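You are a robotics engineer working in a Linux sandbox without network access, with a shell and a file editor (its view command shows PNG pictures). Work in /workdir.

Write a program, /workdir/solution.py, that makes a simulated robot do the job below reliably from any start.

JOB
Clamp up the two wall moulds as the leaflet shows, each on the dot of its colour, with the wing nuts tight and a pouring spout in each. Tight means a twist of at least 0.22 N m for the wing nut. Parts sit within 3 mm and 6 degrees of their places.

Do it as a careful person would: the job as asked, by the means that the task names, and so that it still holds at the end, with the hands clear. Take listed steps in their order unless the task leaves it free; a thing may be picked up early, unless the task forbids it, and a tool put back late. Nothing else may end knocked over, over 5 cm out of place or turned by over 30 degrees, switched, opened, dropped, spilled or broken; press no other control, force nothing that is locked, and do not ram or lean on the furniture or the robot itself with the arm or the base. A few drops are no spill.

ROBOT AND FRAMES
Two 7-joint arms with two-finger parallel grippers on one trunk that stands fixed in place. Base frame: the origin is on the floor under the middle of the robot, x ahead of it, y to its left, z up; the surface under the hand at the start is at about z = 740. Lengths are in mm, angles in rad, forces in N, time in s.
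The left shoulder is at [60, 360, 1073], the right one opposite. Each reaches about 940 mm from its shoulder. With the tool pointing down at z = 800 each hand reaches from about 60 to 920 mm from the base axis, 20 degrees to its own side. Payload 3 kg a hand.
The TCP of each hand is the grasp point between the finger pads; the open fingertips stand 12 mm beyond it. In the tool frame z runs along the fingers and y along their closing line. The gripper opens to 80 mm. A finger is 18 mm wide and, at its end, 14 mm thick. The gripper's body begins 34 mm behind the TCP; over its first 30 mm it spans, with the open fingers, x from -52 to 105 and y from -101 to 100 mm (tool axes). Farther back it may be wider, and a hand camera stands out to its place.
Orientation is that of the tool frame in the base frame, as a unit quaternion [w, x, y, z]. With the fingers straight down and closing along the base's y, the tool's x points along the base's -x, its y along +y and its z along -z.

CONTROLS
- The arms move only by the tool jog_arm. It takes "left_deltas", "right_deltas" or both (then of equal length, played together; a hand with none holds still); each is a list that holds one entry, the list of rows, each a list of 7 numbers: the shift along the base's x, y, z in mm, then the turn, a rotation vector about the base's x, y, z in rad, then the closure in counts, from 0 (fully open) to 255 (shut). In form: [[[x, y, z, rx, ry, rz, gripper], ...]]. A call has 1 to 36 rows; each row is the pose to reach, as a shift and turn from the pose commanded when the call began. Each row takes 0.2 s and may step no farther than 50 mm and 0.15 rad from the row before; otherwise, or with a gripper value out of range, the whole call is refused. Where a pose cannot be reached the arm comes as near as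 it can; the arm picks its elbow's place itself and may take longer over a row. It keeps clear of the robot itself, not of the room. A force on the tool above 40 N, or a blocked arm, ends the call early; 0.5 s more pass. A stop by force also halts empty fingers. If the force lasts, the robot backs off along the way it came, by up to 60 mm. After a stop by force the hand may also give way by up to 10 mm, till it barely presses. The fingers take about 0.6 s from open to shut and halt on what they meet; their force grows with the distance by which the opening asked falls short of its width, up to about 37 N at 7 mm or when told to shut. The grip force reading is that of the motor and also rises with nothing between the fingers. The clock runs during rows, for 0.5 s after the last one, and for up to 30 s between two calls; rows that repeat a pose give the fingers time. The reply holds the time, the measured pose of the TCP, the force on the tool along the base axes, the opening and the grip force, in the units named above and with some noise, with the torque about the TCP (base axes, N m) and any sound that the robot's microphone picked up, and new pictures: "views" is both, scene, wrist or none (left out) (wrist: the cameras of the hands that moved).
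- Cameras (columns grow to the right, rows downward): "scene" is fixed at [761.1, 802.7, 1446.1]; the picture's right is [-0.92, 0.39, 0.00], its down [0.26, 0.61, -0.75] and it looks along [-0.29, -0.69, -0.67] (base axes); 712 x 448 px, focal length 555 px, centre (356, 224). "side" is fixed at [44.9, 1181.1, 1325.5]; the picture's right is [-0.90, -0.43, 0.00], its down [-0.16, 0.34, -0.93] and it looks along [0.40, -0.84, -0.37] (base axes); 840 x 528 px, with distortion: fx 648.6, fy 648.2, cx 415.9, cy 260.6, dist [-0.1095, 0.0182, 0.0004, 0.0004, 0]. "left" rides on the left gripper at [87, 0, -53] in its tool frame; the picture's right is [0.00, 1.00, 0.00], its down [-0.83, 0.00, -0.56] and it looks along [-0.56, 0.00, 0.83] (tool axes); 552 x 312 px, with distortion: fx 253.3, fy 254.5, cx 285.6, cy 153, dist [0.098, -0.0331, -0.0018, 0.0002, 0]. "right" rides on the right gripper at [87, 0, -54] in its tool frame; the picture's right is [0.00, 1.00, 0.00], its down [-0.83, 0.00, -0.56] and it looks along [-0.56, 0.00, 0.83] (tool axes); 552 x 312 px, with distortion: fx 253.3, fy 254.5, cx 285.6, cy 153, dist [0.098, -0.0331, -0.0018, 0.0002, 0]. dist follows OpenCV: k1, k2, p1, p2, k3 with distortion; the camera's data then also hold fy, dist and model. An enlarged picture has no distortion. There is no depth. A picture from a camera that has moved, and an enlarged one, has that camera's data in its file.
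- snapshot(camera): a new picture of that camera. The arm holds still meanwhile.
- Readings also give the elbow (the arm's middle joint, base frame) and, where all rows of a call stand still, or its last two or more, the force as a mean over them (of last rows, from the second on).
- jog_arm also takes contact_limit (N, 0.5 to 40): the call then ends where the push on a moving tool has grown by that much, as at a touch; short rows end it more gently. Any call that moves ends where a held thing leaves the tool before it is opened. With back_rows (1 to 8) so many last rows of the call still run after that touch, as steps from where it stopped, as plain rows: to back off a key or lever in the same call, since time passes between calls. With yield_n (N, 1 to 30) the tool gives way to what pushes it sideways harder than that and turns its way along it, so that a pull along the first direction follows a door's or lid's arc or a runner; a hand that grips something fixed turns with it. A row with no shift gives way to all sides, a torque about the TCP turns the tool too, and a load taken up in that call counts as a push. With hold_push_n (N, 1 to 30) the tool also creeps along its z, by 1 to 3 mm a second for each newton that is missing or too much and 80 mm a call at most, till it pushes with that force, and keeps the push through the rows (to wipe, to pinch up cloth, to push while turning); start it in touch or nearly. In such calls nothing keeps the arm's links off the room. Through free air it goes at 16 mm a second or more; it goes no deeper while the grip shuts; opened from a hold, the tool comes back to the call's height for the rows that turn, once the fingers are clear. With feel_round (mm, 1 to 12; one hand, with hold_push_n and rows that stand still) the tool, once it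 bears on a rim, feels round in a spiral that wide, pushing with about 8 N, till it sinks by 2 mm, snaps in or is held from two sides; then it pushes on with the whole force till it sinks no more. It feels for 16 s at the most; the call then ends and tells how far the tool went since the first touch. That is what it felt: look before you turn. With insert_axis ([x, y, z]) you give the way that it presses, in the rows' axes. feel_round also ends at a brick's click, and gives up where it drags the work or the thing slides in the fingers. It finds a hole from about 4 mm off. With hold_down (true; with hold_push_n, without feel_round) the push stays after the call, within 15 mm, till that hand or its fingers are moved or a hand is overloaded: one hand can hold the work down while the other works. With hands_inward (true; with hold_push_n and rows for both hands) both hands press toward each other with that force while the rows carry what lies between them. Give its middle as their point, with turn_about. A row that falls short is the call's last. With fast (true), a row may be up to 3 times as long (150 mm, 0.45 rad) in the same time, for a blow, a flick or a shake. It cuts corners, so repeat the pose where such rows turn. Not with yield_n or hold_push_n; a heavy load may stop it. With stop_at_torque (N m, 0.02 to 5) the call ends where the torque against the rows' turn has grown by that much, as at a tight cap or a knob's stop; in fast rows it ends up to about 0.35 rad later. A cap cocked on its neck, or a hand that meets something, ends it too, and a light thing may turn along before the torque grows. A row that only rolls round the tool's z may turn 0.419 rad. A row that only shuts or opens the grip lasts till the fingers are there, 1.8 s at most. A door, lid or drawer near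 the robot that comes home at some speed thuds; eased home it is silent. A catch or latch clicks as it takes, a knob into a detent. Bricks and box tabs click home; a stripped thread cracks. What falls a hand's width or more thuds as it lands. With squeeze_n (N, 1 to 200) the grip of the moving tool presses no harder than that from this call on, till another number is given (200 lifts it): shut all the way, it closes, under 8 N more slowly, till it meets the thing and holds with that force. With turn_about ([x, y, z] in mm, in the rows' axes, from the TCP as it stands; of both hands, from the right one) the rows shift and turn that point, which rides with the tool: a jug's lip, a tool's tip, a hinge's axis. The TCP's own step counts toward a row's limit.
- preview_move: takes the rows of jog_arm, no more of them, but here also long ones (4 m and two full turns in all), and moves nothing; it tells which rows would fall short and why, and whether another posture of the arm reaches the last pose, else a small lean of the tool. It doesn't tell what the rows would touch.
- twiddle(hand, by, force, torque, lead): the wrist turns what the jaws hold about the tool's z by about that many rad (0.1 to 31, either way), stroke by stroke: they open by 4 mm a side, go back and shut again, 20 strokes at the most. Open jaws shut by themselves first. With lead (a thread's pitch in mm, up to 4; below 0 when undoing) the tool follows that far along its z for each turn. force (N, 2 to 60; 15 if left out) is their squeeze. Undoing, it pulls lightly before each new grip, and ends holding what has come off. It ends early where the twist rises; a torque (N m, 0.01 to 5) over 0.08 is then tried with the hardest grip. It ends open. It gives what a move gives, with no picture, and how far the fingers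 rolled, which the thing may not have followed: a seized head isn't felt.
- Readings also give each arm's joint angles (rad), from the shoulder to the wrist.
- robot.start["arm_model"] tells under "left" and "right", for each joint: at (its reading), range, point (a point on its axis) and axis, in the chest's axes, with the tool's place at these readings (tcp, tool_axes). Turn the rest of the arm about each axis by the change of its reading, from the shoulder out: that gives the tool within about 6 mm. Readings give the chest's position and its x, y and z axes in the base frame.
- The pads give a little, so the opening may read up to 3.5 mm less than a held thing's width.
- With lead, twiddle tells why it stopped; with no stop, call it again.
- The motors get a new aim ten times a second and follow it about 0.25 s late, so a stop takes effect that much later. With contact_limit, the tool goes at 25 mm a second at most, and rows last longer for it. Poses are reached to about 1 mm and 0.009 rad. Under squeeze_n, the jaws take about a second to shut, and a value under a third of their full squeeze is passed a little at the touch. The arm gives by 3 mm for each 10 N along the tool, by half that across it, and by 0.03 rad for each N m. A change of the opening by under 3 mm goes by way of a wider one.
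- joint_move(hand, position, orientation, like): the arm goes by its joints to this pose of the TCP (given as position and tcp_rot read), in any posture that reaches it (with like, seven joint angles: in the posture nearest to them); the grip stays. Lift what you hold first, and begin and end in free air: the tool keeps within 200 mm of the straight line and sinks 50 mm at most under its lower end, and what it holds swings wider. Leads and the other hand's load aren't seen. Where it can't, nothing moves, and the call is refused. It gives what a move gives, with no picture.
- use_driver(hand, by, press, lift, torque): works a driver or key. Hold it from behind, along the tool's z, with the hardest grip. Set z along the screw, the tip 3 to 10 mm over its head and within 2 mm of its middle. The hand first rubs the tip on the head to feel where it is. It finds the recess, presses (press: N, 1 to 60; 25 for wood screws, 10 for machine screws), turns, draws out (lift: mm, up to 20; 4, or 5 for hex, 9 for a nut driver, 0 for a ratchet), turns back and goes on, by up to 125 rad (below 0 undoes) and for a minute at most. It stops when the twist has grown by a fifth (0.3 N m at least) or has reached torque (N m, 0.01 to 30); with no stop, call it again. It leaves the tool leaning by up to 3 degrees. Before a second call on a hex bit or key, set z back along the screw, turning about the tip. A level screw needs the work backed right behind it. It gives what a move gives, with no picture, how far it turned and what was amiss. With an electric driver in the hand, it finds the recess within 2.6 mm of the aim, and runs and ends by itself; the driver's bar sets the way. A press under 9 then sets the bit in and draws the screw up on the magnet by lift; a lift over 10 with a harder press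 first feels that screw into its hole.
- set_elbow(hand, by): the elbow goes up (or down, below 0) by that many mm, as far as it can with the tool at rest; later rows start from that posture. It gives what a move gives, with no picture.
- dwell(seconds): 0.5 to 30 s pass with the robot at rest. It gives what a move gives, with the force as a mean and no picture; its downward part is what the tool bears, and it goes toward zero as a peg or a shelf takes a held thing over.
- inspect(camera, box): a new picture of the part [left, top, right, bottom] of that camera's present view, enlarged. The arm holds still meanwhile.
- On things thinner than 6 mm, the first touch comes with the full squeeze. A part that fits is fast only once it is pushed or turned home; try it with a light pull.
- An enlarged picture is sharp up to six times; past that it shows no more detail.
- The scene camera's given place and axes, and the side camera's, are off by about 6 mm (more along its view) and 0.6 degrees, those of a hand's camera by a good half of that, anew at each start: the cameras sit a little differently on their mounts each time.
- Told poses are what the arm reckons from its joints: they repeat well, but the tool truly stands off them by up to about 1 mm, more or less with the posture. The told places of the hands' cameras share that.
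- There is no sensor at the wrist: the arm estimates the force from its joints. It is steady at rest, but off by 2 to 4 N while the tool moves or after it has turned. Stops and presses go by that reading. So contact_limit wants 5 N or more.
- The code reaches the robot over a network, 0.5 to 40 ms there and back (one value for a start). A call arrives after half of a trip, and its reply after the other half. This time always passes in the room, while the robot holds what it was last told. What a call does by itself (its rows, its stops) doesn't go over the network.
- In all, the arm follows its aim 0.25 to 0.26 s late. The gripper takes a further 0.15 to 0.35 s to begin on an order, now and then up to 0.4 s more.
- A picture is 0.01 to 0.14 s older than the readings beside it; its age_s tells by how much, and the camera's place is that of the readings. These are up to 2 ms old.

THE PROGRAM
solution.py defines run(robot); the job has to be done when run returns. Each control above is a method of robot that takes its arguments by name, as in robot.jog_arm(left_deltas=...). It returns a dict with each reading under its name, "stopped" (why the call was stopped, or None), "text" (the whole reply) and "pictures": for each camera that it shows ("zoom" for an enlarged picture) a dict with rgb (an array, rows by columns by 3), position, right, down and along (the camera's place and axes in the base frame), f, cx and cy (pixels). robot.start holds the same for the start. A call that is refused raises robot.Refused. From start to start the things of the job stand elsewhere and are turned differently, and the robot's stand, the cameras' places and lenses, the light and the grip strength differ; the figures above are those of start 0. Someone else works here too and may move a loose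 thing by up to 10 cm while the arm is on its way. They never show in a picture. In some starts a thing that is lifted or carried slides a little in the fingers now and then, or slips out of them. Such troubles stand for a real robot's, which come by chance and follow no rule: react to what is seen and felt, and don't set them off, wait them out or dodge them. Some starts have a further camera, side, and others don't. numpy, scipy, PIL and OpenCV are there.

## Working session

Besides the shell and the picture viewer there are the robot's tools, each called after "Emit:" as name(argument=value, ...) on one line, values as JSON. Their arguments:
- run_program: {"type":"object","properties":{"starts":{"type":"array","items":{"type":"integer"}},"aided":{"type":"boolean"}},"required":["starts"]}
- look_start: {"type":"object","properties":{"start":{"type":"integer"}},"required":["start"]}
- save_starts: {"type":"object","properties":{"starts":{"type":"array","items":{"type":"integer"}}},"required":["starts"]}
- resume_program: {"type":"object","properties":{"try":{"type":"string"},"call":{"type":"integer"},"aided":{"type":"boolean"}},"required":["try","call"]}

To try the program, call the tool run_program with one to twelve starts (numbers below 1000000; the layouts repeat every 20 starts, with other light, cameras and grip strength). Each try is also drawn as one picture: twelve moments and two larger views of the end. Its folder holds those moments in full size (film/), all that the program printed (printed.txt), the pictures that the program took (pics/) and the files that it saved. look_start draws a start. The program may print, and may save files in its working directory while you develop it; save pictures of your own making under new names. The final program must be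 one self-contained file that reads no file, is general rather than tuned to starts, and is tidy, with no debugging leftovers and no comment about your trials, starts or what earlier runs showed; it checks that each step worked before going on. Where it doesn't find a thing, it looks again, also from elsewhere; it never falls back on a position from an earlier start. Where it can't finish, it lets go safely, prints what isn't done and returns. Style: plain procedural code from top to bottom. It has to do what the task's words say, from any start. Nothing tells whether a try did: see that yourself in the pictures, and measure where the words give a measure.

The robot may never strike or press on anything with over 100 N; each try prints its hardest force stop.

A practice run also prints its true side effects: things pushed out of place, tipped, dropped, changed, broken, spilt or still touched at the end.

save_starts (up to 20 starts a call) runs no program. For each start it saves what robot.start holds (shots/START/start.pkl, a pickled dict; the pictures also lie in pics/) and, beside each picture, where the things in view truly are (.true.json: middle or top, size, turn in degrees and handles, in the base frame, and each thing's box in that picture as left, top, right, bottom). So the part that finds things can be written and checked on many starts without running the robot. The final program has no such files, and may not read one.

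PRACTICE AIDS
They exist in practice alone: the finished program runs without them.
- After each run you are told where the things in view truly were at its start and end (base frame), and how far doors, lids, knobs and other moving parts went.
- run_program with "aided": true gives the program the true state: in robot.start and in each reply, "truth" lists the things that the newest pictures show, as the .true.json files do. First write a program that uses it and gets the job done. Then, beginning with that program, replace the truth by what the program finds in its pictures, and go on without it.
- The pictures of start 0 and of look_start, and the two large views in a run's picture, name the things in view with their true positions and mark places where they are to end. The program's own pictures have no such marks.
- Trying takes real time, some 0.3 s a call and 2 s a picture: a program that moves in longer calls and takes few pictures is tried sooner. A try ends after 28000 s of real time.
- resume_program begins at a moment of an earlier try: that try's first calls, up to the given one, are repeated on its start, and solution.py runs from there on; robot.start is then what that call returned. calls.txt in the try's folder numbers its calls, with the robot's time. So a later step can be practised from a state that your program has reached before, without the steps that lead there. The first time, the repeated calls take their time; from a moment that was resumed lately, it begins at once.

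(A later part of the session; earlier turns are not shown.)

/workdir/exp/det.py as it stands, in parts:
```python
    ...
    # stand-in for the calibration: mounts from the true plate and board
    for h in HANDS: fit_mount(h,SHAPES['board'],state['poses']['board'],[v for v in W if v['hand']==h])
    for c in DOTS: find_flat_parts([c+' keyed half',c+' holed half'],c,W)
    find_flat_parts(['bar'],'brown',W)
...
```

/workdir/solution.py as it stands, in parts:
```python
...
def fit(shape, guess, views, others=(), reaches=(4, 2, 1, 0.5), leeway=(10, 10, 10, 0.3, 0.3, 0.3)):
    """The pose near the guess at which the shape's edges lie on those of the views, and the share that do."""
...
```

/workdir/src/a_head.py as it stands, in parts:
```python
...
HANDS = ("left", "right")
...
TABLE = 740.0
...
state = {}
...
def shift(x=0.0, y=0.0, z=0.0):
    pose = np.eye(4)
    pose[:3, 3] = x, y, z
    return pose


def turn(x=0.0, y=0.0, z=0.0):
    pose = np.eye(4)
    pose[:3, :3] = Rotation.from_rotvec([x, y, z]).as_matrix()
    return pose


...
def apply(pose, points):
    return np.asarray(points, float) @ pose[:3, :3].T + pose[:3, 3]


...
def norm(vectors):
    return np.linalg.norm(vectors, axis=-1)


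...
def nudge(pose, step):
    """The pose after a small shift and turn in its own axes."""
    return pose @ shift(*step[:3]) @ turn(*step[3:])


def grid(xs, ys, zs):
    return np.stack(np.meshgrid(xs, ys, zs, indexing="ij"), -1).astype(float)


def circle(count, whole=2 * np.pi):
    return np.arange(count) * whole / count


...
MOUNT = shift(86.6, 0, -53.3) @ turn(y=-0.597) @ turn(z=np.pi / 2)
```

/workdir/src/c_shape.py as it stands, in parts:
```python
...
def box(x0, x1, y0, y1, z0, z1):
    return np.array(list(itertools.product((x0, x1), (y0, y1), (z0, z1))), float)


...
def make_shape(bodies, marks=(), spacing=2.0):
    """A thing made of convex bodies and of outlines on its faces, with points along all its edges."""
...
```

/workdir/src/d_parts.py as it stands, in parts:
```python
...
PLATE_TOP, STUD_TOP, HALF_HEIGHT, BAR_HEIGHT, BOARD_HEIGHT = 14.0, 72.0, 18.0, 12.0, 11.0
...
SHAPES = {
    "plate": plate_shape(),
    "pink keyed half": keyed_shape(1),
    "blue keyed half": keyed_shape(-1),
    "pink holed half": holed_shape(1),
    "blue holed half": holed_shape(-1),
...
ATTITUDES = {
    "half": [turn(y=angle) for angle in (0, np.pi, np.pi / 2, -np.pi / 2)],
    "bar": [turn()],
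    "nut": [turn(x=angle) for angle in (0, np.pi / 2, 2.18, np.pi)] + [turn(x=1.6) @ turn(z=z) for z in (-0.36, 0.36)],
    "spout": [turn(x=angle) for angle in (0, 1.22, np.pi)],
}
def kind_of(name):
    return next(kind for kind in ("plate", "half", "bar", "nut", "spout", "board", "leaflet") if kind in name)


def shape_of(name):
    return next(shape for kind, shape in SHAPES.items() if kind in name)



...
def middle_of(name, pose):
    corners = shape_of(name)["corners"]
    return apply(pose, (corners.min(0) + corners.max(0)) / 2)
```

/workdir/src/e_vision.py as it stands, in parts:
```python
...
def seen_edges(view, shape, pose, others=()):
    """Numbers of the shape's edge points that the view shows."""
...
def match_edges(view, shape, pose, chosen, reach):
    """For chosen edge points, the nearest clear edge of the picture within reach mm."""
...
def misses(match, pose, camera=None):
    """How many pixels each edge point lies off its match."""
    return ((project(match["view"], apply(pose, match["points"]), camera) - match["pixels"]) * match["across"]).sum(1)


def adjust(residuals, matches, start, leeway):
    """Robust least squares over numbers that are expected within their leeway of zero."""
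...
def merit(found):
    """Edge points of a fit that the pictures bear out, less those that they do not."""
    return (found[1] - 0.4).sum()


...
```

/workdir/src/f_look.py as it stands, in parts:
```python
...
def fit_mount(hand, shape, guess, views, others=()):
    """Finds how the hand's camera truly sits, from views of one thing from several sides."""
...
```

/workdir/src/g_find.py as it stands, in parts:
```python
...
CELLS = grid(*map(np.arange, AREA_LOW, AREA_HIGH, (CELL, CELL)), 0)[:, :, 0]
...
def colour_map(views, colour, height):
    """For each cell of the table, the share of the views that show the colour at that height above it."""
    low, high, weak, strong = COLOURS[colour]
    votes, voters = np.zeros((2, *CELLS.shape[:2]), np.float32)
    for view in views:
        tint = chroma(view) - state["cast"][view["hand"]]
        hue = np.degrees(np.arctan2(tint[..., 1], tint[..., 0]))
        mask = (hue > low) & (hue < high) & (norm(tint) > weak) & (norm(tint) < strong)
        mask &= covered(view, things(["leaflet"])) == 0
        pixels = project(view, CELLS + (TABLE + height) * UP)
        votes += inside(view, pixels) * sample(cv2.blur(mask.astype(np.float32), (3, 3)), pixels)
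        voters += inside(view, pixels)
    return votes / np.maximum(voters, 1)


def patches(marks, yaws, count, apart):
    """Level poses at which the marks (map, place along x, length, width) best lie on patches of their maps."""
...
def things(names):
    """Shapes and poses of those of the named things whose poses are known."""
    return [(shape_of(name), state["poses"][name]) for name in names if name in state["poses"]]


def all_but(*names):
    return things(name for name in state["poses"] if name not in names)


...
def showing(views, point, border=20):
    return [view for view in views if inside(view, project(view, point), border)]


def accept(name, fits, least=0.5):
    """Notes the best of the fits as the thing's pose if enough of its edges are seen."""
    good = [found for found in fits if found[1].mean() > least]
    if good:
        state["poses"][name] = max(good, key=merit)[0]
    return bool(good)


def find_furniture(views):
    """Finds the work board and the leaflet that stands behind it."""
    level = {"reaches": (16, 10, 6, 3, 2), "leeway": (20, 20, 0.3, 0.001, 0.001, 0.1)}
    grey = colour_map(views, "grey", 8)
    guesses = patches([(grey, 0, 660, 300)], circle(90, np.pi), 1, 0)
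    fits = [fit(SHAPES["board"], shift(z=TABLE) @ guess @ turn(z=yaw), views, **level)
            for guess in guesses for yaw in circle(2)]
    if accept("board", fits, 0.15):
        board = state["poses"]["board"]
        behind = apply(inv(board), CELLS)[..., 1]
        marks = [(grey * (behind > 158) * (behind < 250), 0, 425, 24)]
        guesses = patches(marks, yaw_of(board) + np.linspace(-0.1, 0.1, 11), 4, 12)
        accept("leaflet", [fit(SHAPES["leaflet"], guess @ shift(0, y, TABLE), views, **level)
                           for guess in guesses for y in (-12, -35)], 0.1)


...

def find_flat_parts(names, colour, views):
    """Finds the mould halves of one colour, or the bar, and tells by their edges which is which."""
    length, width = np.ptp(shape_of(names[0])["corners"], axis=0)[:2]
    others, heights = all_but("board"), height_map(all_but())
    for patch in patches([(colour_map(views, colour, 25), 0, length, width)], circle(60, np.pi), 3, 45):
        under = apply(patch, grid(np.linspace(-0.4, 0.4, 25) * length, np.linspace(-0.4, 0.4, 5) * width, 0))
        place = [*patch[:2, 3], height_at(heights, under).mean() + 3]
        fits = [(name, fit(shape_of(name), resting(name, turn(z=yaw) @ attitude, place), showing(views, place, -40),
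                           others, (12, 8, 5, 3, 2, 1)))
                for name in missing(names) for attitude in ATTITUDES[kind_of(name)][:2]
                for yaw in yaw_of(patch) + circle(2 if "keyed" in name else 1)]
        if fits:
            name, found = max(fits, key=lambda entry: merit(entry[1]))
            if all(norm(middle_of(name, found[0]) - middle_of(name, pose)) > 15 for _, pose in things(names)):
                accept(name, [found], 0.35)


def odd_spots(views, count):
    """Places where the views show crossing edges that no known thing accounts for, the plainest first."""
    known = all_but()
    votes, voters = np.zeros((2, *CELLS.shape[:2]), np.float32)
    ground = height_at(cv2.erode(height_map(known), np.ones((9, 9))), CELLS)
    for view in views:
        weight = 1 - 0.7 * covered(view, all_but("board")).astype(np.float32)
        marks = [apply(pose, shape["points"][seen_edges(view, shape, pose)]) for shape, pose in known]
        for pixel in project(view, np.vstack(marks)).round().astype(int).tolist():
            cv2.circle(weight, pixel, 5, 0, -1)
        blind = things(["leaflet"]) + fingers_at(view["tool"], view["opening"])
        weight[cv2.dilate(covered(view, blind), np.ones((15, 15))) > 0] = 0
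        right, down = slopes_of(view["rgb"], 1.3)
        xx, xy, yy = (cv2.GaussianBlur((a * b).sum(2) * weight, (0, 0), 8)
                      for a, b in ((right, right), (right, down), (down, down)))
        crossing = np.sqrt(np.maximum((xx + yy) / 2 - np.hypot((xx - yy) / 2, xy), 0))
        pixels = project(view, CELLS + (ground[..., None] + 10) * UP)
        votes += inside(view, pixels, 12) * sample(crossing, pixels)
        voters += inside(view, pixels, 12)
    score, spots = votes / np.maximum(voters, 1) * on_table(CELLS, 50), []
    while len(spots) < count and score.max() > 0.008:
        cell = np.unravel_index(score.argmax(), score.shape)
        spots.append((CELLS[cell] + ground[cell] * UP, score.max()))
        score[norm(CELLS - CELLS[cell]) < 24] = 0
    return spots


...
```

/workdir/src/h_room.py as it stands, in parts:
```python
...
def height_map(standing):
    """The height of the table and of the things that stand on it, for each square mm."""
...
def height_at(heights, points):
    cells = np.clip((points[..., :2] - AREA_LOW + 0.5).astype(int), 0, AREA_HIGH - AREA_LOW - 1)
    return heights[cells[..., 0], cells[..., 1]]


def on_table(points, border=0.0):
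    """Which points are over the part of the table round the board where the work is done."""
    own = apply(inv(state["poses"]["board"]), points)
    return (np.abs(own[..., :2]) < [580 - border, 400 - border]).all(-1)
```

```bash
cd /workdir && python - <<'E'
s=open('src/g_find.py').read()
a=s.index('def find_flat_part'); b=s.index('def odd_spots')
s=s[:a]+'''def find_flat_parts(names, colour, views):
    """Finds the mould halves of one colour, or the bar, as plain blocks; their marks then tell which is which."""
    length, width, height = (270, 50, BAR_HEIGHT) if names == ["bar"] else (85, 55, HALF_HEIGHT)
    block = make_shape([box(-1, 1, -1, 1, -1, 1) * [length, width, height] / 2])
    others, heights = all_but("board"), height_map(all_but())
    for patch in patches([(colour_map(views, colour, 25), 0, length, width)], circle(45, np.pi), 3, 45):
        under = apply(patch, grid(np.linspace(-0.4, 0.4, 25) * length, np.linspace(-0.4, 0.4, 5) * width, 0))
        guess = shift(z=height_at(heights, under).mean() + 3 + height / 2) @ patch
        near = showing(views, guess[:3, 3], -length / 4)
        pose, _ = max((fit(block, guess @ turn(*lean), near, others, (10, 7, 5, 3, 2, 1))
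                       for lean in ((0, 0), (0.2, 0), (-0.2, 0), (0, 15 / length), (0, -15 / length))), key=merit)
        fits = [(name, fit(shape_of(name), pose @ turn(z=yaw) @ attitude @ shift(z=-height / 2), near, others, (2, 1)))
                for name in missing(names) for attitude in ATTITUDES[kind_of(name)][:2] for yaw in circle(2)]
        if fits and all(norm(pose[:3, 3] - middle_of(names[0], known)) > 15 for _, known in things(names)):
            name, found = max(fits, key=lambda entry: merit(entry[1]))
            accept(name, [found], 0.35)


'''+s[b:]
s=s.replace("circle(90, np.pi), 1, 0)","np.linspace(-1.75, -1.4, 11), 1, 0)").replace('''    fits = [fit(SHAPES["board"], shift(z=TABLE) @ guess @ turn(z=yaw), views, **level)
            for guess in guesses for yaw in circle(2)]
    if accept("board", fits, 0.15):''','''    if accept("board", [fit(SHAPES["board"], shift(z=TABLE) @ guess, views, **level) for guess in guesses], 0.15):''')
s=s.replace("    return votes / np.maximum(voters, 1)\n","    return votes / np.maximum(voters, 1) * (on_table(CELLS, 50) if \"board\" in state[\"poses\"] else 1)\n")
open('src/g_find.py','w').write(s)
s=open('src/a_head.py').read()
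s=s.replace("return np.linalg.norm(vectors, axis=-1)",'return np.sqrt(np.einsum("...i,...i", vectors, vectors))')
open('src/a_head.py','w').write(s)
s=open('exp/det.py').read()
s=s.replace("    for h in HANDS: fit_mount(h,SHAPES['board'],state['poses']['board'],[v for v in W if v['hand']==h])\n","""    tb=[t for t in T if 'board' in t['name']][0]; B=state['poses']['board'].copy(); B[:3,3]=[*tb['centre'][:2],740]
    for h in HANDS:
        val=np.zeros(6)
        for reach in (10,8,6,4,3,2,1):
            M=[match_edges(v,SHAPES['board'],B,c,reach) for v in W if v['hand']==h and len(c:=seen_edges(v,SHAPES['board'],B))>12]
            val=adjust(lambda x:np.concatenate([misses(m,B,m['view']['tool']@nudge(MOUNT,x)) for m in M]),M,val,np.repeat([2,.008],3)); state['mount'][h]=nudge(MOUNT,val)
    accept('board',[fit(SHAPES['board'],B,W,reaches=(2,1))],0); accept('plate',[fit(SHAPES['plate'],state['poses']['plate'],W,reaches=(6,4,3,2,1))],0)
""")
open('exp/det.py','w').write(s)
E
export OMP_NUM_THREADS=1; python exp/det.py 0 1 2 3 4 5 6 7 8 9 > /tmp/d1 2>&1 & python exp/det.py 10 11 12 13 14 15 16 17 18 19 > /tmp/d2 2>&1; wait; cat /tmp/d1 /tmp/d2 | cut -c1-140
```

```text
    reject nut [ 644.    -304.     768.792] 0.056 0.24
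start 0 18.4
   leaflet [912.648  24.767 872.494] [(0.46, 21)]
   blue keyed half [-126.1  -31.1   -4. ] 154.4 172.3 0 [(0.99, 84)]
   blue holed half [126.6  32.1   3.1] 25.1 -7.5 10 [(0.58, 95)]
    reject nut [696.    244.    751.102] 0.024 0.21
start 1 18.6
   board [-0.  -0.   0.4] 0.5 0.1 0 [(0.42, 42)]
   leaflet [-35.8  -2.1  -0.5] -1.2 0.0 0 [(0.6, 75), (0.57, 66), (0.58, 60)]
   plate [ 7.7  0.3 -2.7] -0.2 0.7 0 [(0.14, -1284)]
   blue keyed half [ 2.1 -0.2 -5.6] -0.0 178.2 0 [(0.47, 49)]
   nut 2 [ 1.5 -1.5  0.5] 0.2 0.7 0 [(0.41, 14), 0.059]
    reject nut [472.   340.   765.41] 0.058 0.29
start 2 14.9
   leaflet [880.889  89.308 872.469] [(0.58, 71)]
   pink keyed half [-344.1  -20.    -4.5] -14.9 156.7 17 [(0.9, 71)]
   pink holed half [343.   20.    0.3] 15.0 6.2 9 [(0.72, 90)]
   blue keyed half [ 0.8 -0.4  1.8] 0.1 4.0 0 [(0.7, 181)]
   spout 1 [-1.3 -0.5 -1.2] -4.3 1.3 0 [(0.43, 16), 0.0]
   nut 2 [-0.  -0.4 -0.4] -23.4 2.1 0 [(0.44, 31), 0.075]
    reject spout [640.    240.    750.685] 0 0.39
    reject nut [652.    232.    750.683] 0.091 0.28
    reject nut [628.    236.    750.688] 0.074 0.33
start 3 17.2
   leaflet [999.847 139.202 872.514] [(0.62, 52)]
   pink keyed half [ 1.   1.8 -5.8] 0.3 -0.7 9 [(0.72, 197)]
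   blue keyed half [-287.   224.3   -4.2] 86.9 169.4 0 [(0.88, 140)]
   blue holed half [ 286.  -225.1    1.8] -87.0 -11.6 12 [(0.65, 119)]
   nut 0 [-1.6 -0.6  5.8] 0.4 3.5 0 [(0.63, 156), 0.084]
   nut 1 [-0.6 -0.4  0.3] 5.1 6.3 0 [(0.41, 8), 0.082]
   COUNT ['board', 'leaflet', 'plate', 'pink keyed half', 'pink holed half', 'blue keyed half', 'blue holed half', 'bar', 'spout 0', 'nut 0'
    reject nut [ 588.    -416.     757.649] 0.036 0.15
start 4 20.4
   leaflet [920.125 -18.706 872.559] [(0.53, 43)]
   plate [ 0.9  0.7 -1. ] -0.3 1.0 0 [(0.44, 156)]
   blue keyed half [-107.1 -142.8  -15.2] -105.4 172.9 0 [(0.58, 52)]
   blue holed half [105.4 142.7   6.8] -74.8 -4.1 9 [(0.74, 141)]
   spout 1 [ 1.2  0.4 -1.1] -34.7 0.3 0 [(0.44, 29), 0.0]
   nut 2 [-0.4  0.6  6.1] -1.5 0.6 90 [(0.49, 37), 0.055]
    reject nut [1004. -228.  740.] 0.022 0.32
start 5 19.0
   leaflet [902.703  67.57  872.501] [(0.41, 2)]
   plate [ 0.8 -0.1 -3.9] 0.3 1.3 0 [(0.38, -79)]
   nut 2 [ 1.   1.  -1.7] 0.3 1.0 0 [(0.43, 41), 0.045]
    reject nut [692.    340.    768.925] 0.051 0.19
start 6 20.0
   board [-0.1 -0.1  0.5] 1.0 0.1 0 [(0.29, -200)]
   leaflet [-16.4  -6.   -0.4] -0.3 0.0 0 [(0.57, 51), (0.56, 50), (0.53, 41)]
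   plate [ 4.4  0.3 -3.8] -0.2 0.7 0 [(0.34, -295)]
   pink keyed half [182.9 181.5   7. ] -46.8 173.2 0 [(0.51, 31)]
   pink holed half [-18.6 254.   -9.7] -69.5 -7.7 9 [(0.45, 38)]
   blue holed half [ 2.3  0.3 -4.7] 0.4 0.6 9 [(0.53, 115)]
   spout 0 [-3.9 -2.2 -1.4] -83.6 0.2 0 [(0.41, 6), 0.0]
   nut 1 [ 4.7 -0.2 -4.8] -0.7 0.5 0 [(0.51, 82), 0.046]
    reject nut [ 688. -316.  740.] 0.027 0.44
start 7 19.5
   leaflet [1017.141   48.007  872.55 ] [(0.66, 65)]
    reject nut [ 764. -368.  740.] 0.028 0.34
start 8 13.7
   leaflet [904.988  15.867 872.654] [(0.36, -12)]
   plate [ 0.1  0.3 -0.7] 0.2 0.8 0 [(0.42, 109)]
   pink keyed half [-3.5 -2.6  1.7] 179.9 156.4 17 [(0.79, 93)]
   blue keyed half [ 0.8 -0.5  2. ] 0.4 4.8 0 [(0.77, 153)]
   nut 0 [-0.1  0.5  6. ] 0.2 2.4 0 [(0.51, 79), 0.085]
    reject spout [836.    232.    750.772] 0 0.25
    reject nut [856. -32. 740.] 0.03 0.43
start 9 17.1
   leaflet [951.809  99.664 872.605] [(0.48, 21)]
   plate [-0.7  4.3  1.1] 0.0 0.7 0 [(0.41, 58)]
   blue keyed half [ 1.6  5.2 -0.3] 0.2 0.6 0 [(0.8, 311)]
   spout 1 [-0.9  0.7  1.1] -47.0 0.4 0 [(0.44, 27), 0.0]
    reject nut [608.    384.    784.838] 0.021 0.26
start 10 17.6
   leaflet [906.258  84.247 872.694] [(0.55, 45)]
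   spout 1 [ 15.8   4.9 -10.6] 2.3 177.9 0 [(0.42, 8), 0.0]
    reject nut [ 468.    -292.     767.381] 0.071 0.17
start 11 15.8
   leaflet [-22.2   3.   -0.5] -0.0 0.0 0 [(0.69, 96), (0.59, 63), (0.58, 59)]
   plate [ 1.3  1.6 -3.4] 0.0 0.2 0 [(0.36, -168)]
   blue keyed half [-126.   -42.3   -5.1] -77.6 171.2 0 [(0.99, 83)]
   blue holed half [127.7  41.7   4.5] 76.8 -5.8 8 [(0.62, 103)]
    reject spout [740. 428. 740.] 0 0.36
    reject nut [756. 428. 740.] 0.065 0.26
start 12 16.3
   board [-0.  -0.   0.4] 0.9 0.1 0 [(0.37, -51)]
   leaflet [957.002 109.72  872.547] [(0.44, 10)]
   plate [ 1.7 -1.8  0.1] 0.9 0.6 0 [(0.31, -323)]
   pink holed half [-3.2  0.  -4.3] 0.8 0.6 0 [(0.69, 114)]
   pink keyed half [-5.8 -1.6 -7.4] 0.5 172.5 0 [(0.57, 68)]
   spout 0 [  3.7   2.3 -16.3] 56.9 1.3 0 [(0.45, 23), 0.0]
   nut 0 [ 3.9 -1.3 -3. ] 0.6 0.5 0 [(0.64, 184), 0.119]
   COUNT ['board', 'leaflet', 'plate', 'pink holed half', 'pink keyed half', 'blue holed half', 'blue keyed half', 'bar', 'spout 0', 'nut 0'
    reject nut [ 700.    -308.     774.026] 0.051 0.21
start 13 15.9
   leaflet [-14.8   5.1  -0.4] -0.6 0.0 0 [(0.7, 77), (0.7, 77), (0.62, 56)]
   plate [ 2.6  2.2 -3.5] -0.7 1.8 0 [(0.26, -544)]
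   blue keyed half [-171.5  -76.6    0.9] 85.0 176.8 0 [(0.7, 87)]
   blue holed half [169.5  76.8   4.2] -85.3 -12.9 13 [(0.73, 160)]
   nut 0 [ 0.  -0.1  1.4] -5.9 8.3 0 [(0.48, 64), 0.112]
   nut 2 [ 4.6  2.6 -6.9] 1.1 1.6 0 [(0.49, 74), 0.039]
    reject nut [ 524.   -220.    750.99] 0.104 0.31
    reject nut [468.    20.   767.09] 0.073 0.24
start 14 19.1
   leaflet [904.872  80.917 872.499] [(0.46, 17)]
   blue keyed half [-171.9  143.    -5.7] -1.4 172.4 0 [(0.98, 82)]
   blue holed half [ 173.4 -144.1    4.4] 2.0 -6.8 8 [(0.59, 99)]
   COUNT ['board', 'leaflet', 'plate', 'pink holed half', 'pink keyed half', 'blue keyed half', 'blue holed half', 'bar', 'spout 0', 'spout 
    reject nut [508.     52.    770.765] 0.035 0.22
start 15 19.5
   leaflet [-43.8 -10.6  -0.6] -1.2 0.0 0 [(0.5, 47), (0.53, 47), (0.5, 44)]
   plate [-0.9 -1.3 -5.7] -0.7 5.3 0 [(0.37, -121)]
   blue keyed half [ -25.2 -349.9    2.4] -69.2 167.3 11 [(0.89, 147)]
   blue holed half [ 230.1 -322.     1.1] 1.7 4.0 0 [(0.47, 43)]
   nut 2 [ 0.1  0.2 -0.5] -0.0 1.5 0 [(0.43, 39), 0.064]
    reject nut [640.    324.    768.843] 0.06 0.24
start 16 19.7
   leaflet [909.473  23.604 872.502] [(0.44, 14)]
   plate [-3.4  5.4 -0.2] 0.3 3.2 0 [(0.25, -704)]
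   pink keyed half [-143.3   -0.6   -4.6] -20.4 178.6 0 [(1.0, 85)]
   pink holed half [146.3   1.    3.5] 19.2 2.9 0 [(0.61, 97)]
   blue keyed half [-0.1  4.9 -1.8] -0.1 161.7 9 [(0.86, 97)]
   nut 1 [-1.   3.2 -0.5] -0.4 0.9 0 [(0.43, 31), 0.096]
    reject nut [ 564.    -284.     750.483] 0.1 0.32
    reject nut [ 492. -276.  740.] 0.025 0.41
start 17 18.1
   leaflet [955.301  16.948 872.555] [(0.53, 40)]
   plate [-0.9  0.7 -5. ] -0.6 1.3 0 [(0.2, -993)]
   COUNT ['board', 'leaflet', 'plate', 'pink holed half', 'pink keyed half', 'blue holed half', 'blue keyed half', 'bar', 'spout 0', 'spout 
    reject nut [ 564.    -112.     751.149] 0.091 0.31
    reject nut [664.    348.    799.725] 0.026 0.33
start 18 15.8
   leaflet [949.009  70.535 872.532] [(0.49, 28)]
   COUNT ['board', 'leaflet', 'plate', 'pink holed half', 'pink keyed half', 'blue keyed half', 'blue holed half', 'bar', 'spout 0', 'spout 
    reject spout [504. 104. 740.] 0 0.39
    reject nut [504. 108. 740.] 0.069 0.22
start 19 16.0
   board [ 0.3 -0.   0.2] -0.1 0.2 0 [(0.41, 17)]
   leaflet [927.573  49.523 872.449] [(0.53, 43)]
   plate [-3.6 -5.2 -4.5] -0.5 2.0 0 [(0.2, -994)]
   pink holed half [-1.6  0.  10. ] 0.5 2.4 0 [(0.54, 73)]
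   blue keyed half [-0.2 -0.9 -7.4] -0.4 1.8 0 [(0.68, 286)]
   blue holed half [-0.  -0.8 -8.1] -0.1 0.9 13 [(0.67, 253)]
   spout 0 [-5.  -0.5  6.5] -20.0 0.3 0 [(0.68, 105), 0.0]
   nut 0 [ 2.5 -0.4 -9.3] 0.2 2.1 0 [(0.49, 77), 0.099]
   nut 2 [-2.3  0.7  1.9] -0.1 179.3 0 [(0.41, 17), 0.08]
   COUNT ['board', 'leaflet', 'plate', 'pink keyed half', 'pink holed half', 'blue keyed half', 'blue holed half', 'bar', 'spout 0', 'nut 0'
```

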